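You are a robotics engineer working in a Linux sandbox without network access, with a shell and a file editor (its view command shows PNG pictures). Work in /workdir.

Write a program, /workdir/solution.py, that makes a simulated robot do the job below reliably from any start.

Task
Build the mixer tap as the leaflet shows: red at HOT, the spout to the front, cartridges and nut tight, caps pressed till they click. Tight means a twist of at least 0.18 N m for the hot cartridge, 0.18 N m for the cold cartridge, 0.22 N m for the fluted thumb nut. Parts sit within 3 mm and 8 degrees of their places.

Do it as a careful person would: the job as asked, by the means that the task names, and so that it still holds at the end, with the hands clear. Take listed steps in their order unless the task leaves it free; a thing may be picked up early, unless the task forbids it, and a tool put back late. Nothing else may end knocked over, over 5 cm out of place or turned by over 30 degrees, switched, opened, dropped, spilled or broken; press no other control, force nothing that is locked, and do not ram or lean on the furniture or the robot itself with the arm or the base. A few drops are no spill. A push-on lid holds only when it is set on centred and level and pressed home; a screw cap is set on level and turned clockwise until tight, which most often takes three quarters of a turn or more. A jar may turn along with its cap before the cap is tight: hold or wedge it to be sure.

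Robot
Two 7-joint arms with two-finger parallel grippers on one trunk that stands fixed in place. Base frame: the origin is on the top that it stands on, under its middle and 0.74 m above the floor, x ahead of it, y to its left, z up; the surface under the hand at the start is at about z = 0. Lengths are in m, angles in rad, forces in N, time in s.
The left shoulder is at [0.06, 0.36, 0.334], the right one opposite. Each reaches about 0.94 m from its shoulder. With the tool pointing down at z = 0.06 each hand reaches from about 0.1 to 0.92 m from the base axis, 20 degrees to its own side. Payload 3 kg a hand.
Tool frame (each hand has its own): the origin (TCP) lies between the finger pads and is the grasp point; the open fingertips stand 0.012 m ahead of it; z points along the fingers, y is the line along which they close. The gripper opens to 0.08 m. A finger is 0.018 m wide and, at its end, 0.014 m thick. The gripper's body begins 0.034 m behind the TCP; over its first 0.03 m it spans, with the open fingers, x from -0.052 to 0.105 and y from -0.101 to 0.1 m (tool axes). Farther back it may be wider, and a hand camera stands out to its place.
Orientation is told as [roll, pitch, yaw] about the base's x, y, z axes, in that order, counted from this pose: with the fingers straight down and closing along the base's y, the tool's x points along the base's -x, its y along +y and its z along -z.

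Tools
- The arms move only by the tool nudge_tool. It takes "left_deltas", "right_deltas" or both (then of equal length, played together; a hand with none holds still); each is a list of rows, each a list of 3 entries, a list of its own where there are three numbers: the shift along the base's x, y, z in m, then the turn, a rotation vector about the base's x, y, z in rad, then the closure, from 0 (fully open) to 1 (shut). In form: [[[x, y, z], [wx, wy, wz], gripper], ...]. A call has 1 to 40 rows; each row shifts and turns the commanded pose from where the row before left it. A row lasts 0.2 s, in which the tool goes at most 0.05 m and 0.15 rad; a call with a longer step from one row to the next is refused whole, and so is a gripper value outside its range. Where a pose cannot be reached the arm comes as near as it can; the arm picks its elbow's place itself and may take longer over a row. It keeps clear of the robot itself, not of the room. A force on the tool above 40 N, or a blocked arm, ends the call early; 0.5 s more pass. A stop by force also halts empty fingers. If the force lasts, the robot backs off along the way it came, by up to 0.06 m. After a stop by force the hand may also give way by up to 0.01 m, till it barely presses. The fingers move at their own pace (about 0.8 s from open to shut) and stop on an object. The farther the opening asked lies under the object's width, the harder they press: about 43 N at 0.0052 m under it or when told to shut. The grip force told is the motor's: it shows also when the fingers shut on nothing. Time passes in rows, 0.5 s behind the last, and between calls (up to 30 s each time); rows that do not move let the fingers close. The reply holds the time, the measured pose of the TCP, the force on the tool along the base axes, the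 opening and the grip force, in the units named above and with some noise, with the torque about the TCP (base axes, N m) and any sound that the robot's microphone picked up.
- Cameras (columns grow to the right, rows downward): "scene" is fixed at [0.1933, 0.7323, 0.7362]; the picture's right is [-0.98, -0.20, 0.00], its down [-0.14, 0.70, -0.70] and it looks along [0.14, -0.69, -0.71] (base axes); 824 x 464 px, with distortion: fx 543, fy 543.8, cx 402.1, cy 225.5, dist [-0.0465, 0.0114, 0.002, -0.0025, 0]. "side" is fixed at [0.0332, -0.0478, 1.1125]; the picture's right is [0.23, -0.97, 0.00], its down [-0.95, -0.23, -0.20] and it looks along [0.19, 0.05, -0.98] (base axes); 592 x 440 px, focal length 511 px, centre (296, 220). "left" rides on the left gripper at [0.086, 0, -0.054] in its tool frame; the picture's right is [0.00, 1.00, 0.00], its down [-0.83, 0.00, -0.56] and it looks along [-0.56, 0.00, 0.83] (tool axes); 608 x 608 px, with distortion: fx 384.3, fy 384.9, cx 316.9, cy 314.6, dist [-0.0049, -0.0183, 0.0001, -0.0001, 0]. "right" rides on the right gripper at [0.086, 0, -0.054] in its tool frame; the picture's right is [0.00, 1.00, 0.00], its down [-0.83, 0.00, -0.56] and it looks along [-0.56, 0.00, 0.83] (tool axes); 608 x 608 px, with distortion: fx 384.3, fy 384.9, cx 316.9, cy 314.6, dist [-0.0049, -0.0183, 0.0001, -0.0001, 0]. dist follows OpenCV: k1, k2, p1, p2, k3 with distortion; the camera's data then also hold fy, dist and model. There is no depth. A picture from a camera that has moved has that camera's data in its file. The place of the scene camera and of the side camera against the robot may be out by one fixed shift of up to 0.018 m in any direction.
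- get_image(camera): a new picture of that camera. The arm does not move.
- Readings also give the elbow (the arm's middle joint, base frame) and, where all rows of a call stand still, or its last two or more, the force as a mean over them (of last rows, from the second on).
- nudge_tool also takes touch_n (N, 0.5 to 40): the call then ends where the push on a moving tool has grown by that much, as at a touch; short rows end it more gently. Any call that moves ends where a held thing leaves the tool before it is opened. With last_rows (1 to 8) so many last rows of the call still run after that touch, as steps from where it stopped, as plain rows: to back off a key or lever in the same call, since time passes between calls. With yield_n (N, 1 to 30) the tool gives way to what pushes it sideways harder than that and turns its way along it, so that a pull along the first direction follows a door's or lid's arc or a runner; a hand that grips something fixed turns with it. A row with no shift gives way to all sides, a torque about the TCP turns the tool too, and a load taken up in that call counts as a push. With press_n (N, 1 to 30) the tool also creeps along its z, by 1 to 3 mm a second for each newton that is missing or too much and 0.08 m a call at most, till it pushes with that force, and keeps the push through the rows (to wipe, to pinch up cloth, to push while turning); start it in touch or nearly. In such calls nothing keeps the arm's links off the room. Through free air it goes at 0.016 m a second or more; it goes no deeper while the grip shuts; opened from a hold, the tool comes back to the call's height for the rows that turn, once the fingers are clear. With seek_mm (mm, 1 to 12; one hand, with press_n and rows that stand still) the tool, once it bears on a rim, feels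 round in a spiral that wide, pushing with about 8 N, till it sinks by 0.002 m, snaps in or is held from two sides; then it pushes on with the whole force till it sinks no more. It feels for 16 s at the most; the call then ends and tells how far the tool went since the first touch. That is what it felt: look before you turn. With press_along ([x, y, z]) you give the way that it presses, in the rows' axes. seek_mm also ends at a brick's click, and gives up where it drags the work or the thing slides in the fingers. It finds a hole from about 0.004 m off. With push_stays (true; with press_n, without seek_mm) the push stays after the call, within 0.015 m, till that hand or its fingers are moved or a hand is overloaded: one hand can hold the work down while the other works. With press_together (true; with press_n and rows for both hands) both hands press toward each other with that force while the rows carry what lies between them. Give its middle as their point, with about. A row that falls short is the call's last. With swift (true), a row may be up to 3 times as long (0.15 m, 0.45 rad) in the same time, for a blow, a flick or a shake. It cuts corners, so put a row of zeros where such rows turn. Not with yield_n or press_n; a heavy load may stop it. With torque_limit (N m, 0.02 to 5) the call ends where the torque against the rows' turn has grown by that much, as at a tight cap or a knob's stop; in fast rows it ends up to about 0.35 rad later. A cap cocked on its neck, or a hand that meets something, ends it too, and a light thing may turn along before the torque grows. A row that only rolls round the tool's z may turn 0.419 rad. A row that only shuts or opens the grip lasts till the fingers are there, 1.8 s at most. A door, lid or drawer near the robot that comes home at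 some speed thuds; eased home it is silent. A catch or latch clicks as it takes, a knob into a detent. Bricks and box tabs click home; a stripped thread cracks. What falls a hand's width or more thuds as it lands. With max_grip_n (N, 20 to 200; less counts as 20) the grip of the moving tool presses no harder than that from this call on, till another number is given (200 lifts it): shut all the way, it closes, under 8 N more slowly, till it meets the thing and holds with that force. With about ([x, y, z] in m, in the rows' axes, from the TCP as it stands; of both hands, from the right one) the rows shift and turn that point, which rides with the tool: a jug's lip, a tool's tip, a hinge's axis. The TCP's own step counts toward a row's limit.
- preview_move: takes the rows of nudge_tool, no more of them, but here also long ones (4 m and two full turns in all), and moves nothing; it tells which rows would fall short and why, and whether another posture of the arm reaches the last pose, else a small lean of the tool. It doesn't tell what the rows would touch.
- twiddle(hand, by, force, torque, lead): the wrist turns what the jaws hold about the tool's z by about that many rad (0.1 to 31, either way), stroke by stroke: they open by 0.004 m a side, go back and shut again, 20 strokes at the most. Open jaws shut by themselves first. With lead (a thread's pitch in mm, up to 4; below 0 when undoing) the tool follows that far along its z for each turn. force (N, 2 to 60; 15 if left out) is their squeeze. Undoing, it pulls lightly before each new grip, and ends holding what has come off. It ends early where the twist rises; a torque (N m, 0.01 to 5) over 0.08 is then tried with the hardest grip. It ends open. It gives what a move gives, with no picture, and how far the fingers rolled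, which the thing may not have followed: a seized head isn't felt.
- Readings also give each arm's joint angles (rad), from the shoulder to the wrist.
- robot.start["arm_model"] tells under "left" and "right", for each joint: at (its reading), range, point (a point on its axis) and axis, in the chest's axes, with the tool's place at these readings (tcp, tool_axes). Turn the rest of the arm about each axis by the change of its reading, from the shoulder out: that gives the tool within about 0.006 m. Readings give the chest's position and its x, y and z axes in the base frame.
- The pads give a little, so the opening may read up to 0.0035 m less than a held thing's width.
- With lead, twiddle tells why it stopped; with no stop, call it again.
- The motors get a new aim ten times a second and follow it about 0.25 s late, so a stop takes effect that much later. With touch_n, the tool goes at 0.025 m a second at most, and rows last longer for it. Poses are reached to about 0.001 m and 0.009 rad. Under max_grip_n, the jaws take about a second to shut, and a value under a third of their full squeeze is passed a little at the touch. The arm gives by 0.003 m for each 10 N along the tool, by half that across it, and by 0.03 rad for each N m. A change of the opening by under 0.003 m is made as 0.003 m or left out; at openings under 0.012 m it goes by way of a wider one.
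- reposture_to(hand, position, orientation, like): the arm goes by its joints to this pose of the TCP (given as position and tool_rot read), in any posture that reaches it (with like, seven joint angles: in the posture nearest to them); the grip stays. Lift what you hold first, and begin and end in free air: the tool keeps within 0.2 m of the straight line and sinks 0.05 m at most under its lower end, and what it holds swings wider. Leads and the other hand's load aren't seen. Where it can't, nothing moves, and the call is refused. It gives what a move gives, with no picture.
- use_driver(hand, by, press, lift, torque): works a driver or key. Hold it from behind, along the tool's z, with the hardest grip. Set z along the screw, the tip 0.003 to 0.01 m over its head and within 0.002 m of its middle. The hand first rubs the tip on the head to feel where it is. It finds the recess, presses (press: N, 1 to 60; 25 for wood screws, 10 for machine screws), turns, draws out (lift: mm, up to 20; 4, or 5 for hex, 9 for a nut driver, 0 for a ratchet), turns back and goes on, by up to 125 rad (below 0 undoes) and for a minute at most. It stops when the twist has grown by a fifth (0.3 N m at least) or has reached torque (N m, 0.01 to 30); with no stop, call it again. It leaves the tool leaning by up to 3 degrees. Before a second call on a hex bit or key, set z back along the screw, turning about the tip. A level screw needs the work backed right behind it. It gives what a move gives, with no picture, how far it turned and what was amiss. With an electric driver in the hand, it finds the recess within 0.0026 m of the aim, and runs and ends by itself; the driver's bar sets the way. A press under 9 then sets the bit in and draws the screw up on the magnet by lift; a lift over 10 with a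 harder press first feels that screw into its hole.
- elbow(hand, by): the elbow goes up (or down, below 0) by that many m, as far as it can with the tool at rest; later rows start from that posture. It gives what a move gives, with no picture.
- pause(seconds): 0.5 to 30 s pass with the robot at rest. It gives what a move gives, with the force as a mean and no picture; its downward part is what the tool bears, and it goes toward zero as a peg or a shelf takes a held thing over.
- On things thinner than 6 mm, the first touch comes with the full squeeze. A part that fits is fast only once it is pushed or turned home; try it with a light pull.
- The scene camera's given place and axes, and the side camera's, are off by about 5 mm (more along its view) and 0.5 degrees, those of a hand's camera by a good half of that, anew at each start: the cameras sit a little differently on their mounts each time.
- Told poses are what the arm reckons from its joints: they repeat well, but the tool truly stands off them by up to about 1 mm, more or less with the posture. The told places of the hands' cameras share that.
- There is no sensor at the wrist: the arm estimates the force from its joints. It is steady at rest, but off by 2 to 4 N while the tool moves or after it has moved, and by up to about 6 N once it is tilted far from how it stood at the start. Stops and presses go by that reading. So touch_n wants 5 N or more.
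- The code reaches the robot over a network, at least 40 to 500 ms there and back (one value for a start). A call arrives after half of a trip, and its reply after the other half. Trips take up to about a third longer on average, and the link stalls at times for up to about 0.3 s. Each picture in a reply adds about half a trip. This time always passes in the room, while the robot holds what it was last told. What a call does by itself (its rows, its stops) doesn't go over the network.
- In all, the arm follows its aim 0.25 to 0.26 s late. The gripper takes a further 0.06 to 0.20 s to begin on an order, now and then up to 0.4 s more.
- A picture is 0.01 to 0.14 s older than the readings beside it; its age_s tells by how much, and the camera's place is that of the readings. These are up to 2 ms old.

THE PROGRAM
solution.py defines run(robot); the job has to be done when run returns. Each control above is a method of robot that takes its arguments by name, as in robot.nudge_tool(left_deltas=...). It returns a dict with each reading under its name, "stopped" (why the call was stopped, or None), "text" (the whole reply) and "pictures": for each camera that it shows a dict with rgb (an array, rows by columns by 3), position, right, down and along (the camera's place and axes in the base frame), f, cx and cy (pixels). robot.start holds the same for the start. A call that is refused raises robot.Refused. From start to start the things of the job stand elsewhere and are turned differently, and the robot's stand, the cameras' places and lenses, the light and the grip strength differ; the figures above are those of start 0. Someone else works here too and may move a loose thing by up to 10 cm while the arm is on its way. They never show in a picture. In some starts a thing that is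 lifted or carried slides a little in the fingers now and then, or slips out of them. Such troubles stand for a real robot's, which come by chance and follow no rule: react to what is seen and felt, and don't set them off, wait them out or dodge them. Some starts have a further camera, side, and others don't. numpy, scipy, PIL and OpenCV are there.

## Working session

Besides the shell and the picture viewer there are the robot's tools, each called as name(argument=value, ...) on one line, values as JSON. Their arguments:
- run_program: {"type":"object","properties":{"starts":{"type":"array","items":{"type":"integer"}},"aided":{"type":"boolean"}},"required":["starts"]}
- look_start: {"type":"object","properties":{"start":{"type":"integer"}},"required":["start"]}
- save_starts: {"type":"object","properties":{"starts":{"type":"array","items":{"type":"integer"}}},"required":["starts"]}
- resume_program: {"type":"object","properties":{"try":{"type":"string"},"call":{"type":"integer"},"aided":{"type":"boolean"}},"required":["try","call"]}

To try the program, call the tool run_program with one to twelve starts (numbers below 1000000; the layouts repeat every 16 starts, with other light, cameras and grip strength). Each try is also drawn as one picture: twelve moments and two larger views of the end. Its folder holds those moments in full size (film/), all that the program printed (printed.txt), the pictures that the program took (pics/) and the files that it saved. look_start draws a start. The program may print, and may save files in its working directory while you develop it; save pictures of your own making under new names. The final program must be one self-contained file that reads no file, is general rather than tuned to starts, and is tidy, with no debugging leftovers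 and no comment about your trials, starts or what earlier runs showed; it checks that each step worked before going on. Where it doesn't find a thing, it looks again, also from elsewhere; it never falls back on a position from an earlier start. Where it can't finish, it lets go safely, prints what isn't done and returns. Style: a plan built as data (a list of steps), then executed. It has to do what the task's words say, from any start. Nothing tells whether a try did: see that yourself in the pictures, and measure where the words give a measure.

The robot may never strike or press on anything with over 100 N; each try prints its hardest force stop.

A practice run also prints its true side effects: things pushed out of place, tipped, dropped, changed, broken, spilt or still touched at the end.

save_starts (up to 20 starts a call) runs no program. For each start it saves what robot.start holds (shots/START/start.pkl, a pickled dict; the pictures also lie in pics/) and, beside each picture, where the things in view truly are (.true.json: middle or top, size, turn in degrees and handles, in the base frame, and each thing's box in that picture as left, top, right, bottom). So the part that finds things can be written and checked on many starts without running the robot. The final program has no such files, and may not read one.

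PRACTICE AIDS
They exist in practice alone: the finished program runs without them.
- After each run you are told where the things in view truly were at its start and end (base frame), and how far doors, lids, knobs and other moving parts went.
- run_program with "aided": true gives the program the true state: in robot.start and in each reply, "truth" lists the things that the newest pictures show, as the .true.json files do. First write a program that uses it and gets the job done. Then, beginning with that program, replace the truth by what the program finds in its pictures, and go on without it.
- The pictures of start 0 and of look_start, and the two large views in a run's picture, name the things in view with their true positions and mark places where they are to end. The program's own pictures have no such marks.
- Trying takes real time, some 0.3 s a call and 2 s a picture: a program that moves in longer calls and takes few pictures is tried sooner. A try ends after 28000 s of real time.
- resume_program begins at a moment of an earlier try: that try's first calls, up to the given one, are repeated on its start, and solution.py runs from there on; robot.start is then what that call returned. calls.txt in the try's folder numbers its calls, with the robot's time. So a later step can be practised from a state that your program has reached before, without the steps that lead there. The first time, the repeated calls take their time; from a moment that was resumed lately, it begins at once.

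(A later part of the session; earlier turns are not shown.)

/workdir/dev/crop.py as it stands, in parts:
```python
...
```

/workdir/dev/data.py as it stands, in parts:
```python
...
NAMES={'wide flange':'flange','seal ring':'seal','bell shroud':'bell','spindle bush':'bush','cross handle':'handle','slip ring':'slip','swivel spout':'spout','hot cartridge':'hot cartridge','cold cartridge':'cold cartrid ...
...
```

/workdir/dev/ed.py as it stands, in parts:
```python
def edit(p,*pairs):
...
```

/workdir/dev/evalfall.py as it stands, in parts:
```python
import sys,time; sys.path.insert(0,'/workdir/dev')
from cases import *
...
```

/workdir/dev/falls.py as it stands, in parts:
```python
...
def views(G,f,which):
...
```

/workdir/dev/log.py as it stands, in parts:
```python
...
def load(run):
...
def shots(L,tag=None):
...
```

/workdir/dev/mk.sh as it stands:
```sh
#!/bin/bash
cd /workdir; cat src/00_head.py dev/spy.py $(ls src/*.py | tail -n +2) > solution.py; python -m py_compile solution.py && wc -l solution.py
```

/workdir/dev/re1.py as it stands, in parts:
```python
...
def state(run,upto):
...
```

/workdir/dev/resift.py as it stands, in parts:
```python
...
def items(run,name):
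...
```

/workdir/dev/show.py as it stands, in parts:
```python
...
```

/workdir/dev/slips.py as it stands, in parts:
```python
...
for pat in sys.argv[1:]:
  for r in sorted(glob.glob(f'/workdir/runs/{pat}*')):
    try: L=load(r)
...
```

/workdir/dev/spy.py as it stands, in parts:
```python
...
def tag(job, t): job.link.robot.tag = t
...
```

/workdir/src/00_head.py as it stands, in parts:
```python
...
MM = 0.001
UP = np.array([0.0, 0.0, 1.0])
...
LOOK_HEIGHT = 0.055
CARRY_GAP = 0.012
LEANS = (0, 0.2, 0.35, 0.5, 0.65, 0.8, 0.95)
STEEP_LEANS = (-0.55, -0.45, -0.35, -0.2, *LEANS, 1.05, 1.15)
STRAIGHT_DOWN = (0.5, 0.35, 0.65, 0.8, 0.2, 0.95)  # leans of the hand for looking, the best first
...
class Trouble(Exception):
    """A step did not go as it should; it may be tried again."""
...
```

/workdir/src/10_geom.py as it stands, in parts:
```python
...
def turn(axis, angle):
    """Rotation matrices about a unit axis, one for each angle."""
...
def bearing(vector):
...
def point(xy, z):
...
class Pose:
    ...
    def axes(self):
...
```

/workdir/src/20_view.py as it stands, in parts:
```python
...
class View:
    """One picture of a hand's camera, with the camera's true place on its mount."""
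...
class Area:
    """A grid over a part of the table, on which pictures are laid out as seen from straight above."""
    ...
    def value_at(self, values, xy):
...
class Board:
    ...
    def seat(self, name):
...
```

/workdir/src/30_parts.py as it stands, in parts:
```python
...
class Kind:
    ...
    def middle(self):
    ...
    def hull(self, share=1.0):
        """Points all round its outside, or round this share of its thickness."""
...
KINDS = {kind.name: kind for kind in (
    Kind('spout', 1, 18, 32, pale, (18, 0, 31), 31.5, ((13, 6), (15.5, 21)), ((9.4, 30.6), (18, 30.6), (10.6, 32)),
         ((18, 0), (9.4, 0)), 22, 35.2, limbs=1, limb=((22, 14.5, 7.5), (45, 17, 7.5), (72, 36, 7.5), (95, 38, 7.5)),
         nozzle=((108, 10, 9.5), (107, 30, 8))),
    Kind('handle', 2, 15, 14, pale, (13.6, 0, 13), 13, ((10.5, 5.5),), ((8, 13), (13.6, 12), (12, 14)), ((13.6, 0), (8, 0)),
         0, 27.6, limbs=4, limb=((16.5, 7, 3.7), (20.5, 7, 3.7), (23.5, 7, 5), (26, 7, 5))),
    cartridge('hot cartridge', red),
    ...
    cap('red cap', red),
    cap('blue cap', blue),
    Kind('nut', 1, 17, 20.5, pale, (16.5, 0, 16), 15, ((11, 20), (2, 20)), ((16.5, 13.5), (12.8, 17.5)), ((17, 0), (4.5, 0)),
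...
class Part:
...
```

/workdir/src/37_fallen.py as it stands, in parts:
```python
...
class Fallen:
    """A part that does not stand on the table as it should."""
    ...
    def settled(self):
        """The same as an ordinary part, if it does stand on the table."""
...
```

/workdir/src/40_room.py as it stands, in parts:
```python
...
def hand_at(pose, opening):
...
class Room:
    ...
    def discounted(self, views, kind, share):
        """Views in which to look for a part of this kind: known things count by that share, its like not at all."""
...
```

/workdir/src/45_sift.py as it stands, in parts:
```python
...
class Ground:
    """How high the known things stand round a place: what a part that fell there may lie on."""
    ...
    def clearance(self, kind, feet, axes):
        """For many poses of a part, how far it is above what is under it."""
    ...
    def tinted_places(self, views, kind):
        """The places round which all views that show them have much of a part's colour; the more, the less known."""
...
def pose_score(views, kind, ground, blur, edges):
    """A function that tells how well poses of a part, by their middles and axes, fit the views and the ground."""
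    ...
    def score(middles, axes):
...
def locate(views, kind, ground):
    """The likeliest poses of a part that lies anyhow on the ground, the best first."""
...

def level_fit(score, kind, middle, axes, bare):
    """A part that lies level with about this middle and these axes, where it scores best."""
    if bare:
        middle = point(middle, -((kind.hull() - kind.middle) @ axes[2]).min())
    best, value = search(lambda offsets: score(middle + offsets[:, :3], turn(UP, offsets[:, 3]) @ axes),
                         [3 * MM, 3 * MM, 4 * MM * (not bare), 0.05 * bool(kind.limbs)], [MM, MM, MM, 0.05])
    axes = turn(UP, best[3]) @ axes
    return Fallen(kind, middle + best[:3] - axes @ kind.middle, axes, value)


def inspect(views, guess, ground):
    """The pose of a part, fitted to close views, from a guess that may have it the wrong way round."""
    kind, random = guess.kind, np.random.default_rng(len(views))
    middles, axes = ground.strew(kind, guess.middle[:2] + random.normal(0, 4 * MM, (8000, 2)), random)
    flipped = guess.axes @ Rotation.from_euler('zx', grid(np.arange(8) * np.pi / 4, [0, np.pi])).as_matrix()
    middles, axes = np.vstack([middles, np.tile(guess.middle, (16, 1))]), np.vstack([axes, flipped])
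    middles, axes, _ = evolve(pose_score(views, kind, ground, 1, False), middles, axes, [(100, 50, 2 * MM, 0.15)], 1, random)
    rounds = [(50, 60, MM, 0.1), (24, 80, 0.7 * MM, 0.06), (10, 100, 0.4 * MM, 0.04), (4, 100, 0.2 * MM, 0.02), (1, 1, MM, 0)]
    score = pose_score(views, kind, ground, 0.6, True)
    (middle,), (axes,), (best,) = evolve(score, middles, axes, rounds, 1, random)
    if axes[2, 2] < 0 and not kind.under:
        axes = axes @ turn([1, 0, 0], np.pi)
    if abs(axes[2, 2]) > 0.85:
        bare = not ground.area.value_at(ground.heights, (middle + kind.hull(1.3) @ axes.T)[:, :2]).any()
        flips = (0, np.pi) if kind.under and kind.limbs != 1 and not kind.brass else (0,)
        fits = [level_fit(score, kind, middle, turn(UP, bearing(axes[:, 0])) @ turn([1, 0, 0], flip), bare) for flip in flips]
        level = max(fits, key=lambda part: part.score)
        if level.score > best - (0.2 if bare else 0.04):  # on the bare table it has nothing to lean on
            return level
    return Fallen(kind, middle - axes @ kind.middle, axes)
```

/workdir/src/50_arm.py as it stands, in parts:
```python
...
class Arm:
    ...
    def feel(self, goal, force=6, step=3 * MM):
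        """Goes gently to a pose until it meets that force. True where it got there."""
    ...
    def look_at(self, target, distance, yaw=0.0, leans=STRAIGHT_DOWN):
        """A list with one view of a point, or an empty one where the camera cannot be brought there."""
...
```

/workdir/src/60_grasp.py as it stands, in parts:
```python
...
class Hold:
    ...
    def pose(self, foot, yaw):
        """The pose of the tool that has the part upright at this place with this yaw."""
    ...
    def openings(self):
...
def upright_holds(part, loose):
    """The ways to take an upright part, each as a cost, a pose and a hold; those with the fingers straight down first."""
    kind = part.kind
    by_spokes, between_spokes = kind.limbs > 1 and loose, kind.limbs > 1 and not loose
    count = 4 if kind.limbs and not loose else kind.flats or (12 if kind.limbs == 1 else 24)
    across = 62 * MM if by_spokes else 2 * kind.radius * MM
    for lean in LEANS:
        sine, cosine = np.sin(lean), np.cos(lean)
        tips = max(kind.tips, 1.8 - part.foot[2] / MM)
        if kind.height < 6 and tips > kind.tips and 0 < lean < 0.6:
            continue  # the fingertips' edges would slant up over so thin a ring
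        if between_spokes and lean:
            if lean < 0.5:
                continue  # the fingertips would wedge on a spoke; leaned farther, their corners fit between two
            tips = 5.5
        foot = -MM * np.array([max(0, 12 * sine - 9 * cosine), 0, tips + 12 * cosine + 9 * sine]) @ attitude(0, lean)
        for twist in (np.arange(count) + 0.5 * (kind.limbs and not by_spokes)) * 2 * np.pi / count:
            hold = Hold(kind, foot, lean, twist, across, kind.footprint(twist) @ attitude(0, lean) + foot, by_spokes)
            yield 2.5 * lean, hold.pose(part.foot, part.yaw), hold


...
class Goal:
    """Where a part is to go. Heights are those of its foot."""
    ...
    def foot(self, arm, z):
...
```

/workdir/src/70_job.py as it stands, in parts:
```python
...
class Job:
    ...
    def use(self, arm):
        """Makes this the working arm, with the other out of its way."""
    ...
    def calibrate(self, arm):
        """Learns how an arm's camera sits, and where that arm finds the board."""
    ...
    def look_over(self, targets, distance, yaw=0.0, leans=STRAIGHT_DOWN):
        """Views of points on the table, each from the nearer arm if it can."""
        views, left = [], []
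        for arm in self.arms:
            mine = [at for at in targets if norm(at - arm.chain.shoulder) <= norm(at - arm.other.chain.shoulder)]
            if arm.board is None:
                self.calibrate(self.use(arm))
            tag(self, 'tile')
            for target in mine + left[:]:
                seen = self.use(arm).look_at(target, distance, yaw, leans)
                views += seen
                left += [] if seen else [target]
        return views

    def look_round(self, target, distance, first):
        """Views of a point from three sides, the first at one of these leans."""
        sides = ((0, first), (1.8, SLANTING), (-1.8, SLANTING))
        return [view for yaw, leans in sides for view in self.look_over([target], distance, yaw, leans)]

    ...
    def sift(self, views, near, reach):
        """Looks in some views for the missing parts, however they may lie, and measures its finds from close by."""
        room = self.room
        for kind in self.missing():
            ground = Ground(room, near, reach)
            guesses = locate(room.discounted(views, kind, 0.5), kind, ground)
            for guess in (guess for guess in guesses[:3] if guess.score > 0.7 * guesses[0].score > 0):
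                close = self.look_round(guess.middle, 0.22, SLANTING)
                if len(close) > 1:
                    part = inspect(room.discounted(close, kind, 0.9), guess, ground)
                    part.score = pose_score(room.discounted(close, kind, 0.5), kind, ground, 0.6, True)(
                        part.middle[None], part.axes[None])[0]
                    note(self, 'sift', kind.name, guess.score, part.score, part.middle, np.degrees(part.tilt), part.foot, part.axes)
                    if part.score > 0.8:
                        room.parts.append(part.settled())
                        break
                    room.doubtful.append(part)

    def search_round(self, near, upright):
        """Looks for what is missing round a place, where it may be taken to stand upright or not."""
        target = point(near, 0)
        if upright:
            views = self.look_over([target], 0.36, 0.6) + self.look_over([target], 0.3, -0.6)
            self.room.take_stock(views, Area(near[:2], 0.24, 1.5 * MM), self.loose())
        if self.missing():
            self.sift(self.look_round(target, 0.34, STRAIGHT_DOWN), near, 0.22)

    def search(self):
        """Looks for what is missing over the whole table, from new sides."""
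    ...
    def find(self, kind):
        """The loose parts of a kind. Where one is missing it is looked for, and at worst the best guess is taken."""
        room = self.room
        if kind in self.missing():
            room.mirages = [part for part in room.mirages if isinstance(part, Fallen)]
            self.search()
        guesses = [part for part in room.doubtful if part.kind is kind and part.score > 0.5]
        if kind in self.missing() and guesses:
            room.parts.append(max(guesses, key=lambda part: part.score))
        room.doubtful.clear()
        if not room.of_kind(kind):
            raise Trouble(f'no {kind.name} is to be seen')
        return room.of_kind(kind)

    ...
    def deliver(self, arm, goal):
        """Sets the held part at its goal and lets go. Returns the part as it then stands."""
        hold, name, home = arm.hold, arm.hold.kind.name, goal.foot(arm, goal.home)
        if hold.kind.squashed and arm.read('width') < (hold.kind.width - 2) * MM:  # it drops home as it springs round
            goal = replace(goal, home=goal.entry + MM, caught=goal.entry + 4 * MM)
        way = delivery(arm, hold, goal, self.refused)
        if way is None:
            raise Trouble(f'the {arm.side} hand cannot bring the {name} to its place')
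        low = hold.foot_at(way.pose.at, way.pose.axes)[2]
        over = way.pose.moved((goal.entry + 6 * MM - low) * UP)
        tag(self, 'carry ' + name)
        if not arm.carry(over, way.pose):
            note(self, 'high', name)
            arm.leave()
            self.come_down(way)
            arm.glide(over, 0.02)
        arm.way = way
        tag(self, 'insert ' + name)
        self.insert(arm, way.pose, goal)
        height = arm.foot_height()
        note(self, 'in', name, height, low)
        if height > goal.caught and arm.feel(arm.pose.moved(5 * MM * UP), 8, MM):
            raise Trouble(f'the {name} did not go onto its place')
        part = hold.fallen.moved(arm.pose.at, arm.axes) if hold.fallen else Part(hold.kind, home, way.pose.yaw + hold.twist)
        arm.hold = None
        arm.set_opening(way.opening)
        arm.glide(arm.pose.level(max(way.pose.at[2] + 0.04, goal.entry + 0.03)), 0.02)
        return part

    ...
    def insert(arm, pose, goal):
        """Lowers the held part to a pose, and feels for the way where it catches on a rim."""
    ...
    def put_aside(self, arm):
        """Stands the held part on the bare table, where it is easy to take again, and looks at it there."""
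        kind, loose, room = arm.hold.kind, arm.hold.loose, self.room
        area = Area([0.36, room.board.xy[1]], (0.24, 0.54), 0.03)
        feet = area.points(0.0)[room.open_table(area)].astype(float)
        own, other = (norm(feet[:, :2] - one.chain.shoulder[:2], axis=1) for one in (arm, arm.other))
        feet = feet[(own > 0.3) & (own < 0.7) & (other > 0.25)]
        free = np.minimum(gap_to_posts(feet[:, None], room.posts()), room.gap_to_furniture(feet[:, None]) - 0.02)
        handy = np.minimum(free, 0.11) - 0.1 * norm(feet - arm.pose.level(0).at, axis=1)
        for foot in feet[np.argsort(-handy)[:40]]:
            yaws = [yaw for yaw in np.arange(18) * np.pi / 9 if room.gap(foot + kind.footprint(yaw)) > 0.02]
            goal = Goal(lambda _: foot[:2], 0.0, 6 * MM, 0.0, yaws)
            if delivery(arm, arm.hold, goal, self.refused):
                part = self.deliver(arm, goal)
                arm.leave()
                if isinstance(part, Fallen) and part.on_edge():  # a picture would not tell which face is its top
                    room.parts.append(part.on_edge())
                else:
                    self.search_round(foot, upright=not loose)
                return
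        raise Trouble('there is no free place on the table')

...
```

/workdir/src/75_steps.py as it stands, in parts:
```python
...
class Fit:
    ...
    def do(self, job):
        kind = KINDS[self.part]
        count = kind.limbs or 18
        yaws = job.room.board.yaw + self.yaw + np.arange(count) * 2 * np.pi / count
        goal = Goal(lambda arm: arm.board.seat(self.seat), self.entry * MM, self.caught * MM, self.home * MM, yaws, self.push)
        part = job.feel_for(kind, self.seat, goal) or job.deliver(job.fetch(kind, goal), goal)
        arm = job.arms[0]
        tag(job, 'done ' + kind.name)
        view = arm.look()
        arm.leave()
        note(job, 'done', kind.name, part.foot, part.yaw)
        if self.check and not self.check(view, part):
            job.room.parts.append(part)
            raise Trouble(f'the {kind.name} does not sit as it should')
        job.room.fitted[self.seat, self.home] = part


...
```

View /workdir/tmp/a.png

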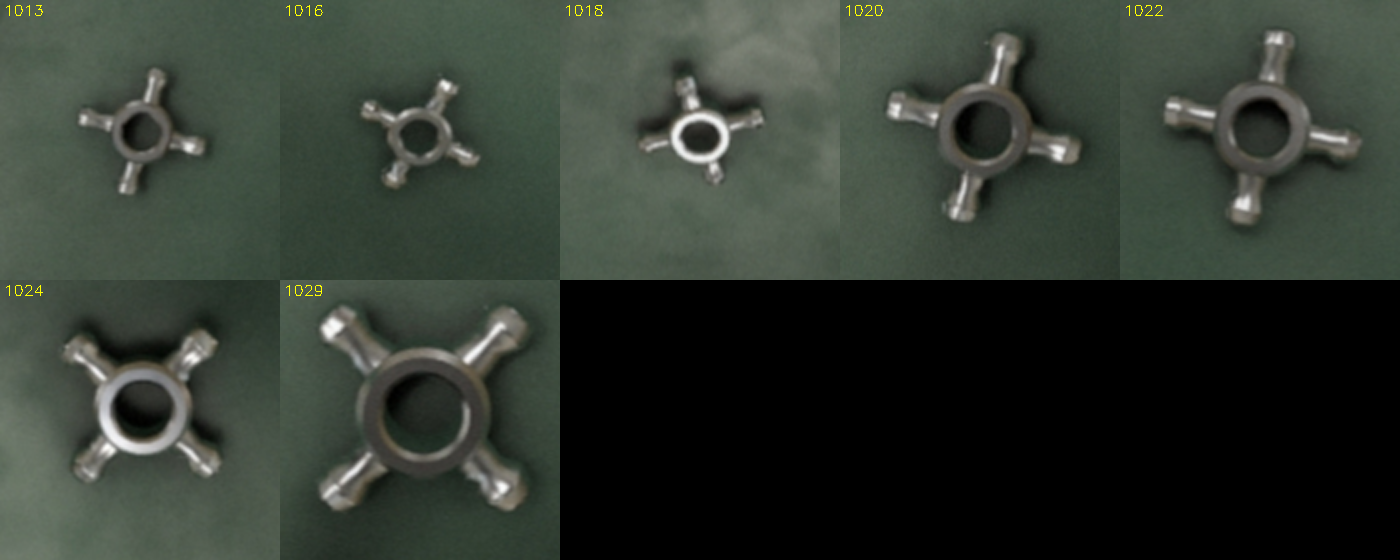

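```bash
cd /workdir; cat > dev/sifts.py <<'E'
import sys; sys.path.insert(0,'/workdir/dev')
from log import *
from data import NAMES
from collections import defaultdict
S=defaultdict(lambda:([],[]))
for pat in sys.argv[1:]:
  for r in sorted(glob.glob(f'/workdir/runs/{pat}*')):
    T=[]
    for e in load(r)[1:]:
        if e[0]=='call' and e[4].get('truth'): T=e[4]['truth']
        if e[0]=='note' and e[1]=='sift':
            k=e[2].split()[-1]; c=[t for t in T if NAMES.get(t['name'],'').split()[-1:]==[k]]
            if not c or k in('nut','ring') or e[2]=='blue cap': continue
            d=min(np.linalg.norm(np.subtract(t['centre'],e[5])[:2]) for t in c)
            S[k][int(d>(0.06 if k=='spout' else 0.012))].append(round(float(e[4]),2))
for k,(a,b) in S.items(): print(k,'true',sorted(a)[:14],len(a),'\n    false',sorted(b)[::-1][:10],len(b))
E
python dev/sifts.py 032 033 034 035; (OMP_NUM_THREADS=1 timeout 560 python dev/evalfall.py bell,cartridge,bush hard > tmp/ev_old.txt; cat tmp/ev_old.txt)
```

```text
 26  3 bell           z -8 t 90 | [0.81>0.00/0.83 e 0.7 dt -3] 0.48>0.00/0.55 0.46>0.00/0.39
 32  4 bell           z  0 t  0 | [1.16>0.00/1.13 e 1.5 dt  0] 0.53>0.00/0.53 0.49>0.00/0.61
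 68  7 bell           z 27 t 26 | 0.56>0.00/0.35 0.56>0.00/0.59 0.51>0.00/0.49 MISS
 73  7 bell           z -8 t 90 | [0.73>0.00/0.86 e 2.1 dt  3] 0.52>0.00/0.48 0.46>0.00/0.49
 80  8 bell           z  0 t  0 | [1.14>0.00/1.12 e 1.7 dt  0] 0.68>0.00/0.69 0.50>0.00/0.63
108 10 bell           z 24 t  0 | 0.50>0.00/0.49 0.48>0.00/0.46 0.47>0.00/0.65 MISS
110 10 bell           z -7 t 90 | [0.67>0.00/0.91 e 2.6 dt  0] 0.59>0.00/0.63 0.55>0.00/0.72
124 14 bell           z -5 t 90 | [0.58>0.00/0.61 e 5.9 dt-90 BAD] 0.39>0.00/0.00
  0  1 bush           z  0 t  0 | [1.36>0.00/1.36 e 1.0 dt  0] 0.66>0.00/0.68 0.63>0.00/0.35
 25  3 bush           z -3 t 90 | [1.05>0.00/1.08 e 0.6 dt -2] 0.64>0.00/0.53 0.61>0.00/0.59
 37  4 bush           z 10 t 88 | [1.16>0.00/1.18 e 0.8 dt  1] 0.65>0.00/0.64 0.64>0.00/0.58
 40  4 bush           z 21 t 90 | [0.72>0.00/0.72 e 0.9 dt -3] 0.66>0.00/0.61 0.55>0.00/0.55
 52  6 bush           z  0 t  0 | [1.35>0.00/1.35 e 0.9 dt  0] 0.76>0.00/0.79 0.54>0.00/0.53
 72  7 bush           z  0 t  0 | [1.35>0.00/1.35 e 0.5 dt  0] 0.67>0.00/0.68 0.64>0.00/0.66
 83  8 bush           z -3 t 90 | [1.20>0.00/1.22 e 0.4 dt -0] 0.65>0.00/0.65 0.65>0.00/0.65
 84  8 bush           z -2 t 90 | [0.97>0.00/1.14 e 1.2 dt -1] 0.66>0.00/0.54 0.47>0.00/0.56
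104 10 bush           z  0 t180 | [1.30>0.00/1.30 e 0.8 dt  0] 0.60>0.00/0.56 0.54>0.00/0.50
106 10 bush           z -3 t 90 | [1.09>0.00/1.11 e 0.9 dt -4] 0.68>0.00/0.56 0.64>0.00/0.64
112 14 bush           z  0 t  0 | [1.34>0.00/1.35 e 0.7 dt  0] 0.67>0.00/0.71 0.64>0.00/0.62
113 14 bush           z  0 t 90 | [1.16>0.00/1.14 e 0.7 dt -4] 0.59>0.00/0.68 0.55>0.00/0.52
 18  3 hot cartridge  z-12 t111 | [0.86>0.00/0.88 e 3.2 dt  3] 0.39>0.00/0.64 0.39>0.00/0.40
 29  3 cold cartridge z 16 t  0 | [0.92>0.00/0.98 e 1.0 dt  0] 0.47>0.00/0.49
 42  4 hot cartridge  z 45 t  0 | [0.74>0.00/0.78 e 1.4 dt  0] 0.34>0.00/0.33 0.33>0.00/0.35
 45  4 cold cartridge z-12 t108 | [0.76>0.00/0.80 e 2.7 dt -3] 0.33>0.00/0.30
 56  6 cold cartridge z -6 t 90 | [0.96>0.00/1.04 e 2.0 dt -1] 0.28>0.00/0.35
 75  7 cold cartridge z 45 t  0 | [0.67>0.00/0.70 e 1.1 dt  0] 0.38>0.00/0.40 0.36>0.00/0.33
 91  8 hot cartridge  z 16 t  0 | [1.02>0.00/1.03 e 3.2 dt  0] 0.43>0.00/0.42 0.41>0.00/0.40
 93  8 cold cartridge z -8 t 93 | [0.89>0.00/0.90 e 1.2 dt  1]
 96 10 cold cartridge z -6 t 90 | [0.96>0.00/0.97 e 3.0 dt  0] 0.45>0.00/0.45
103 10 hot cartridge  z -8 t 93 | [0.89>0.00/0.93 e 3.8 dt  2] 0.46>0.00/0.30Traceback (most recent call last):
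  File "/workdir/dev/sifts.py", line 9, in <module>
    for e in load(r)[1:]:
             ~~~~^^^
  File "/workdir/dev/log.py", line 5, in load
    with open(sorted(glob.glob(f'/workdir/runs/{run}*/log.pkl'),key=len)[0] if '/' not in run else run+'/log.pkl','rb') as f:
         ~~~~^^^^^^^^^^^^^^^^^^^^^^^^^^^^^^^^^^^^^^^^^^^^^^^^^^^^^^^^^^^^^^^^^^^^^^^^^^^^^^^^^^^^^^^^^^^^^^^^^^^^^^^^^^
FileNotFoundError: [Errno 2] No such file or directory: '/workdir/runs/033_start0/log.pkl'
```

```bash
cd /workdir; python dev/sifts.py 032 034 035
```

```text
flange true [0.83, 0.85, 0.9, 0.94, 0.94, 0.95, 1.02, 1.07, 1.08, 1.09, 1.1, 1.1, 1.1, 1.12] 41 
    false [1.18, 1.17, 1.17, 1.17, 1.11, 0.67, 0.67, 0.64, 0.63, 0.62] 22
seal true [0.82, 0.96, 0.96, 0.96, 0.97, 0.97, 0.98, 0.99, 0.99, 1.0, 1.0, 1.02, 1.04, 1.09] 16 
    false [0.66, 0.66, 0.65, 0.63, 0.57, 0.55, 0.52, 0.46] 8
cartridge true [0.74, 0.74, 0.75, 0.75, 0.75, 0.76, 0.77, 0.77, 0.77, 0.77, 0.77, 0.78, 0.86, 0.86] 19 
    false [0.39, 0.37, 0.37] 3
bush true [1.14, 1.15, 1.24, 1.32, 1.35, 1.36] 6 
    false [] 0
handle true [0.94, 0.97, 1.0, 1.04, 1.04, 1.05, 1.05, 1.06, 1.06, 1.09] 10 
    false [1.04, 1.03, 0.97] 3
cap true [1.25, 1.26, 1.27] 3 
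    false [0.72, 0.69, 0.69, 0.66, 0.6, 0.6, 0.59, 0.58, 0.58, 0.56] 63
bell true [0.6, 0.73, 0.74, 0.75, 0.76, 0.76, 0.76, 0.77, 0.78, 0.78, 0.79, 0.79, 0.85, 0.87] 18 
    false [0.57, 0.56, 0.56, 0.52, 0.48, 0.47, 0.47, 0.44, 0.44, 0.41] 14
spout true [0.45, 0.45, 0.72, 0.74, 0.76, 0.94, 0.96, 1.03] 8 
    false [0.5, 0.5, 0.48, 0.33] 4
```

```bash
cd /workdir; python dev/show.py 035_start2 167 187 | cut -c1-170 | grep -v "repos\|preview"; python dev/crop.py 035_start2 171 206 369,44,46 60
```

```text
167 373s nudge r tile  [146.2, -22.4, 130.6] [-0.002, 0.497, -0.401] F [0.7, -1.6, -0.5] w 0.0505 0.1
170 380s nudge r tile {'touch_n': 8} [121.2, -10.2, 71.8] [-0.002, 0.798, 0.637] F [-1.7, -1.0, -1.8] w 0.0505 0.0
171 get_image r pre seal
   NOTE pre seal [ 0.119 -0.012  0.   ] -1.9785 [ 0.119 -0.012  0.   ] -1.9785 0.3152 0.9512
172 381s nudge r pre seal  [120.7, -11.0, 47.0] [-0.002, 0.799, 0.637] F [-1.9, -1.6, -2.1] w 0.0505 0.1
173 384s nudge r pre seal {'touch_n': 6} [121.3, -10.5, 16.4] [-0.002, 0.798, 0.637] F [-1.7, -0.4, -3.0] w 0.0505 0.1
174 386s nudge r pre seal  [121.3, -10.2, 16.3] [0.0, 0.799, 0.639] F [-1.8, -0.5, -3.4] w 0.0133 17.6
176 392s nudge r carry seal  [370.7, 49.9, 72.2] [0.002, 0.801, 1.21] F [-2.2, 0.4, -1.3] w 0.0133 18.2
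177 394s nudge r insert seal {'touch_n': 6} [370.5, 50.1, 67.0] [0.003, 0.801, 1.21] F [-3.0, 0.4, -0.7] w 0.0133 17.9
   NOTE in seal 0.0507 0.0514
178 395s nudge r insert seal  [370.5, 50.1, 67.1] [0.003, 0.801, 1.21] F [-3.0, 0.5, -0.8] w 0.0381 0.0
179 396s nudge r insert seal  [371.1, 50.3, 107.2] [0.003, 0.801, 1.21] F [-2.8, -0.2, -2.0] w 0.0381 0.0
180 get_image r done seal
181 398s nudge r done seal  [370.6, 49.8, 121.7] [0.003, 0.801, 1.211] F [-2.3, -0.3, -3.2] w 0.0381 0.0
182 399s nudge r done seal  [370.5, 50.0, 160.0] [0.004, 0.799, 1.211] F [-2.7, -1.5, -2.2] w 0.0381 0.0
   NOTE done seal [0.369 0.048 0.046] 4.8769
   NOTE trouble set the seal on the hot seat the seal does not sit as it should
   NOTE step set the seal on the hot seat
   NOTE plan seal right {'at': array([0.369, 0.048, 0.058]), 'yaw': np.float64(1.9971289030783583), 'lean': 0} 0.0504 0.0705 False
183 401s nudge r done seal  [370.6, 50.1, 159.4] [0.003, 0.801, 1.209] F [-2.7, -1.4, -2.2] w 0.0502 0.1
186 406s nudge r done seal {'touch_n': 8} [369.6, 48.2, 113.8] [0.0, 0.0, 1.998] F [-0.3, -0.4, 0.6] w 0.0502 0.0
187 get_image r pre seal
   NOTE pre seal [0.369 0.048 0.046] 4.8769 [0.371 0.042 0.046] 4.8769 0.3541 -0.1021
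   NOTE trouble set the seal on the hot seat the seal is not where it was
   NOTE step set the seal on the hot seat
```

View /workdir/tmp/a.png

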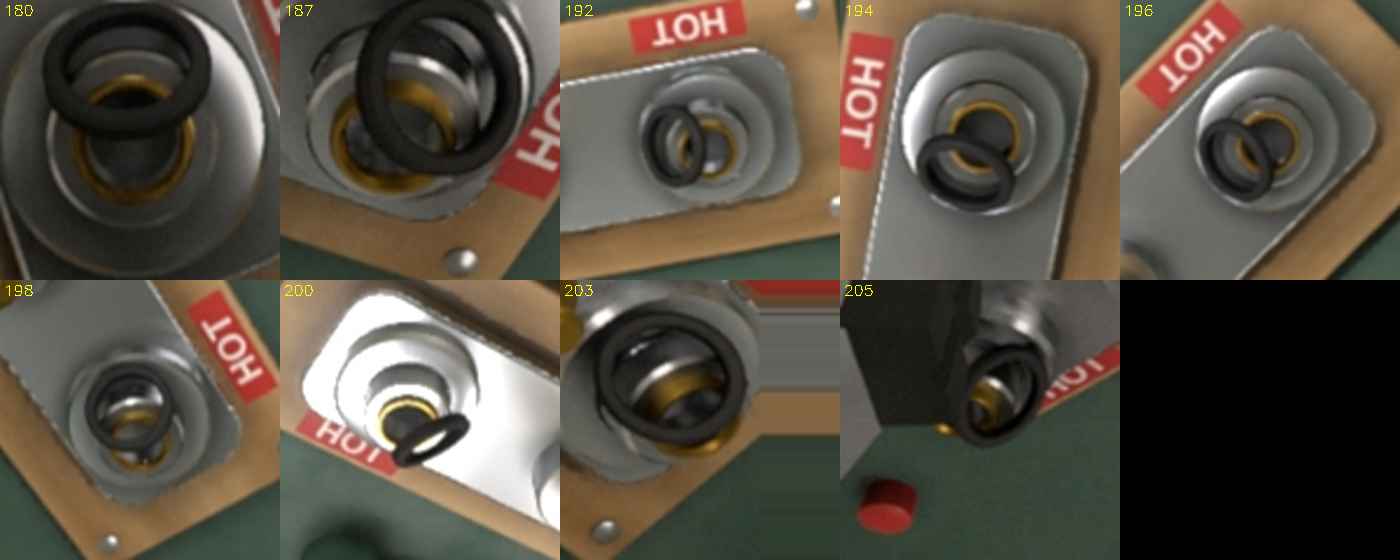

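```bash
cd /workdir; cat > tmp/t1.py <<'E'
import sys; sys.path.insert(0,'/workdir/dev')
from re1 import *
L=load('035_start2'); mount={e[2]:e[3] for e in L if e[0]=='note' and e[1]=='mount'}
room,_,e,T=state('035_start2',200)
for s in('hot','cold'): room.fitted[s,24]=Part(KINDS['flange'],point(room.board.seat(s),0.024))
V=[View(p,mount[side],st[side+'_width']) for e,side,p,st in shots(L) if 196<=e[1]<=200]
kind=KINDS['seal']; near=point(room.board.seat('hot'),0)
for reach in(0.22,0.05):
    ground=Ground(room,near,reach); D=room.discounted(V,kind,0.5)
    print(len(ground.tinted_places(D,kind)), np.sum(norm(ground.tinted_places(D,kind)-[.367,.036],axis=1)<0.008))
    for g in locate(D,kind,ground): print(reach,g.middle*1e3,np.degrees(g.tilt),g.score)
g=Fallen(kind,np.array([.367,.036,.043]),np.eye(3))
p=inspect(room.discounted(V,kind,0.9),g,ground); print(p.middle*1e3,np.degrees(p.tilt),[pose_score(room.discounted(V,kind,s),kind,ground,b,True)(p.middle[None],p.axes[None]) for s in(.5,1) for b in(.6,.7)], ground.clearance(kind,np.float32(p.foot[None]),np.float32(p.axes[None])))
E
OMP_NUM_THREADS=1 python tmp/t1.py
```

```text
19076 90
0.22 [309.642 175.576   8.666] 3.562329 0.8884951909498415
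0.22 [173.617 119.432  15.17 ] 49.406334 0.7861615753763501
0.22 [192.614 116.019   1.85 ] 12.789996 0.529619283002473
0.22 [262.387   7.543   2.869] 4.526839 0.40936465671067185
1194 90
0.05 [366.397  37.141  45.994] 39.463215 0.6450887739809534
0.05 [397.268  69.405  24.54 ] 65.00306 0.41299457349698754
0.05 [380.029  53.811  51.965] 12.414475 0.3795834709101975
0.05 [397.214  26.538  26.825] 54.52246 0.3750153807960014
[366.598  36.762  45.444] 38.83925 [array([0.65]), array([0.659]), array([0.921]), array([0.933])] [0.001]
```

```bash
cd /workdir; cat dev/ed.py; cat > tmp/e.py <<'E'
import sys; sys.path.insert(0,'/workdir/dev')
from ed import edit
edit('src/30_parts.py',("((8, 13), (13.6, 12), (12, 14)), ((13.6, 0), (8, 0)),\n         0, 27.6,","((8, 13), (13.6, 12), (12, 14)), (),\n         0, 27.6,"))
edit('src/45_sift.py',
(("def level_fit(","def inspect("),'''def level_fit(score, kind, middle, axes, bare):
    """A part that stands or lies level with about this middle and these axes, where it scores best."""
    if bare:
        middle = point(middle, -((kind.hull() - kind.middle) @ axes[2]).min())
    shows_turn = bool(kind.limbs or abs(axes[2, 2]) < 0.5)
    best, value = search(lambda offsets: score(middle + offsets[:, :3], turn(UP, offsets[:, 3]) @ axes),
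                         [3 * MM, 3 * MM, 4 * MM * (not bare), 0.05 * shows_turn], [MM, MM, MM, 0.05])
    axes = turn(UP, best[3]) @ axes
    return Fallen(kind, middle + best[:3] - axes @ kind.middle, axes, value)


def level_axes(kind, axes):
    """The attitudes near these axes in which a part rests on a level top."""
    if abs(axes[2, 2]) > 0.85:
        flips = (0, np.pi) if kind.under and kind.limbs != 1 and not kind.brass else (0,)
        return [turn(UP, bearing(axes[:, 0])) @ turn([1, 0, 0], flip) for flip in flips]
    rolls = abs(axes[2, 2]) < 0.25 and kind.height > kind.radius and not kind.limbs
    return [turn(UP, bearing(axes[:, 2])) @ turn([0, 1, 0], np.pi / 2)] * bool(rolls)


'''),
(("    if abs(axes[2, 2]) > 0.85:\n        bare",None),'''    round_it = middle + (kind.hull(1.3 if abs(axes[2, 2]) > 0.85 else 1.0) - kind.middle) @ axes.T
    bare = not ground.area.value_at(ground.heights, round_it[:, :2]).any()
    fits = [level_fit(score, kind, middle, level, bare) for level in level_axes(kind, axes)]
    fits.append(Fallen(kind, middle - axes @ kind.middle, axes, best - (0.2 if bare else 0.04)))
    return max(fits, key=lambda part: part.score)


'''))
edit('src/60_grasp.py',
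("""        if kind.height < 6 and tips > kind.tips and 0 < lean < 0.6:
            continue  # the fingertips' edges would slant up over so thin a ring
""","""        if kind.height < 6 and tips > kind.tips and 0 < lean < (np.inf if kind.squashed and not loose else 0.6):
            continue  # the fingertips' edges would slant up over so thin a ring, and their corners push a soft one aside
"""))
edit('src/70_job.py',
(("        views, left = [], []\n","    def look_round("),'''        views, waiting = [], dict(enumerate(targets))
        for arm, nearer_only in zip(self.arms + self.arms[:1], (True, False, False)):
            if arm.board is None:
                self.calibrate(self.use(arm))
            tag(self, 'tile')
            for key, at in list(waiting.items()):
                if not nearer_only or norm(at - arm.chain.shoulder) <= norm(at - arm.other.chain.shoulder):
                    for view in self.use(arm).look_at(at, distance, yaw, leans):
                        views.append(view)
                        del waiting[key]
        return views

'''),
("""                    if part.score > 0.8:
                        room.parts.append(part.settled())
                        break
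""","""                    if part.score > (0.72 if kind.height > 30 else 0.8):
                        room.parts.append(part.settled())
                        break
                    part.score -= 0.07 * np.log(np.max(reach) / NEAR_FALL)  # a wide search turns up more likenesses
"""),
("""            self.sift(self.look_round(target, 0.34, STRAIGHT_DOWN), near, 0.22)
""","""            views = self.look_round(target, 0.34, STRAIGHT_DOWN)
            for reach in (FAR_FALL, NEAR_FALL):
                self.sift(views, near, reach)
"""),
("part.kind is kind and part.score > 0.5]","part.kind is kind and part.score > 0.45]"),
("        if height > goal.caught and arm.feel(","        if height > goal.caught and goal.entry > goal.home and arm.feel("),
("""        area = Area([0.36, room.board.xy[1]], (0.24, 0.54), 0.03)
""","""        home = max(0.0, MM - hand_at(arm.hold.pose(np.zeros(3), 0), arm.hold.openings()[1])[:, 2].min())
        area = Area([0.41, room.board.xy[1]], (0.21, 0.54), 0.03)
"""),
("Goal(lambda _: foot[:2], 0.0, 6 * MM, 0.0, yaws)","Goal(lambda _: foot[:2], home, home + 6 * MM, home, yaws)"),
)
edit('src/00_head.py',("CARRY_GAP = 0.012\n","CARRY_GAP = 0.012\nNEAR_FALL, FAR_FALL = 0.06, 0.22  # how far from where it fell a part is looked for\n"))
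edit('src/75_steps.py',("            job.room.parts.append(part)\n            raise Trouble(f'the {kind.name} does not sit","            job.room.fell_near = part.foot\n            raise Trouble(f'the {kind.name} does not sit"))
E
python tmp/e.py; bash dev/mk.sh; OMP_NUM_THREADS=1 python dev/re1.py 035_start11 183 205 283; (OMP_NUM_THREADS=1 timeout 560 python dev/evalfall.py bell,cartridge,bush hard | cut -c1-62 > tmp/ev_new.txt; cat tmp/ev_new.txt)
```

```text
def edit(p,*pairs):
    s=open('/workdir/src/'+p).read()
    for a,b in pairs:
        if isinstance(a,tuple):
            i=s.index(a[0]); j=s.index(a[1],i) if a[1] else len(s); s=s[:i]+b+s[j:]
        else:
            assert s.count(a)==1,(p,a,s.count(a)); s=s.replace(a,b)
    open('/workdir/src/'+p,'w').write(s)
2328 solution.py
183 [ 325.272 -289.012   19.084] 98.64244 [0.992] -> [ 325.598 -288.809   17.943] 100.402565 [0.998]
205 [ 325.479 -289.804   17.134] 100.5861 [0.969] -> [ 325.581 -289.75    17.38 ] 100.819664 [0.97]
283 [ 328.068 -293.178   18.629] 97.14653 [0.97] -> [ 328.035 -293.135   18.679] 97.22112 [0.973]
 26  3 bell           z -8 t 90 | [0.81>0.00/0.83 e 0.7 dt -3]
 32  4 bell           z  0 t  0 | [1.16>0.00/1.13 e 1.5 dt  0]
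 68  7 bell           z 27 t 26 | 0.56>0.00/0.35 0.56>0.00/0.5
 73  7 bell           z -8 t 90 | [0.73>0.00/0.86 e 2.1 dt  3]
 80  8 bell           z  0 t  0 | [1.14>0.00/1.12 e 1.7 dt  0]
108 10 bell           z 24 t  0 | 0.50>0.00/0.49 0.48>0.00/0.4
110 10 bell           z -7 t 90 | [0.67>0.00/0.91 e 2.6 dt  0]
124 14 bell           z -5 t 90 | [0.58>0.00/0.61 e 5.9 dt-90 
  0  1 bush           z  0 t  0 | [1.36>0.00/1.36 e 1.0 dt  0]
 25  3 bush           z -3 t 90 | [1.05>0.00/1.08 e 0.6 dt -2]
 37  4 bush           z 10 t 88 | [1.16>0.00/1.18 e 0.8 dt  1]
 40  4 bush           z 21 t 90 | [0.72>0.00/0.72 e 0.9 dt -3]
 52  6 bush           z  0 t  0 | [1.35>0.00/1.35 e 0.9 dt  0]
 72  7 bush           z  0 t  0 | [1.35>0.00/1.35 e 0.5 dt  0]
 83  8 bush           z -3 t 90 | [1.20>0.00/1.22 e 0.4 dt -0]
 84  8 bush           z -2 t 90 | [0.97>0.00/1.14 e 1.2 dt -1]
104 10 bush           z  0 t180 | [1.30>0.00/1.30 e 0.8 dt  0]
106 10 bush           z -3 t 90 | [1.09>0.00/1.11 e 0.9 dt -4]
112 14 bush           z  0 t  0 | [1.34>0.00/1.35 e 0.7 dt  0]
113 14 bush           z  0 t 90 | [1.16>0.00/1.14 e 0.7 dt -4]
 18  3 hot cartridge  z-12 t111 | [0.86>0.00/0.88 e 3.2 dt  3]
 29  3 cold cartridge z 16 t  0 | [0.92>0.00/0.98 e 1.0 dt  0]
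 42  4 hot cartridge  z 45 t  0 | [0.74>0.00/0.78 e 1.4 dt  0]
 45  4 cold cartridge z-12 t108 | [0.76>0.00/0.80 e 2.7 dt -3]
 56  6 cold cartridge z -6 t 90 | [0.96>0.00/1.04 e 2.0 dt -1]
 75  7 cold cartridge z 45 t  0 | [0.67>0.00/0.70 e 1.1 dt  0]
 91  8 hot cartridge  z 16 t  0 | [1.02>0.00/1.03 e 3.2 dt  0]
 93  8 cold cartridge z -8 t 93 | [0.89>0.00/0.90 e 1.2 dt  1]
 96 10 cold cartridge z -6 t 90 | [0.96>0.00/0.97 e 3.0 dt  0]
103 10 hot cartridge  z -8 t 93 | [0.89>0.00/0.93 e 3.8 dt  2]Traceback (most recent call last):
  File "/workdir/tmp/e.py", line 3, in <module>
    edit('src/30_parts.py',("((8, 13), (13.6, 12), (12, 14)), ((13.6, 0), (8, 0)),\n         0, 27.6,","((8, 13), (13.6, 12), (12, 14)), (),\n         0, 27.6,"))
    ~~~~^^^^^^^^^^^^^^^^^^^^^^^^^^^^^^^^^^^^^^^^^^^^^^^^^^^^^^^^^^^^^^^^^^^^^^^^^^^^^^^^^^^^^^^^^^^^^^^^^^^^^^^^^^^^^^^^^^^^^^^^^^^^^^^^^^^^^^^^^^^^^^^^^^^^^^^^^^
  File "/workdir/dev/ed.py", line 2, in edit
    s=open('/workdir/src/'+p).read()
      ~~~~^^^^^^^^^^^^^^^^^^^
FileNotFoundError: [Errno 2] No such file or directory: '/workdir/src/src/30_parts.py'
```

```bash
cd /workdir; sed -i "s#edit('src/#edit('#" tmp/e.py; python tmp/e.py && bash dev/mk.sh && OMP_NUM_THREADS=1 python dev/re1.py 035_start11 183 205 283 && (OMP_NUM_THREADS=1 timeout 500 python dev/evalfall.py bell,cartridge hard | cut -c1-62 | grep -v "t  0")
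```

```text
2342 solution.py
183 [ 325.272 -289.012   19.084] 98.64244 [0.992] -> [ 325.348 -289.122   13.   ] 90.0 [0.887]
205 [ 325.479 -289.804   17.134] 100.5861 [0.969] -> [ 325.268 -289.5     13.   ] 90.0 [0.89]
283 [ 328.068 -293.178   18.629] 97.14653 [0.97] -> [ 328.347 -293.01    13.   ] 90.0 [0.881]
 68  7 bell           z 27 t 26 | 0.56>0.00/0.34 0.56>0.00/0.5
124 14 bell           z -5 t 90 | [0.58>0.00/0.61 e 5.9 dt-90 
 18  3 hot cartridge  z-12 t111 | [0.86>0.00/0.88 e 3.2 dt  3]
 45  4 cold cartridge z-12 t108 | [0.76>0.00/0.80 e 2.7 dt -3]
 93  8 cold cartridge z -8 t 93 | [0.89>0.00/0.88 e 0.9 dt -3]
103 10 hot cartridge  z -8 t 93 | [0.89>0.00/0.89 e 3.5 dt -3]
```

```bash
cd /workdir; bash dev/mk.sh; cat dev/inject.py >> solution.py; echo "Butter.P=0.3" >> solution.py; python -m py_compile solution.py
```

```text
2342 solution.py
```

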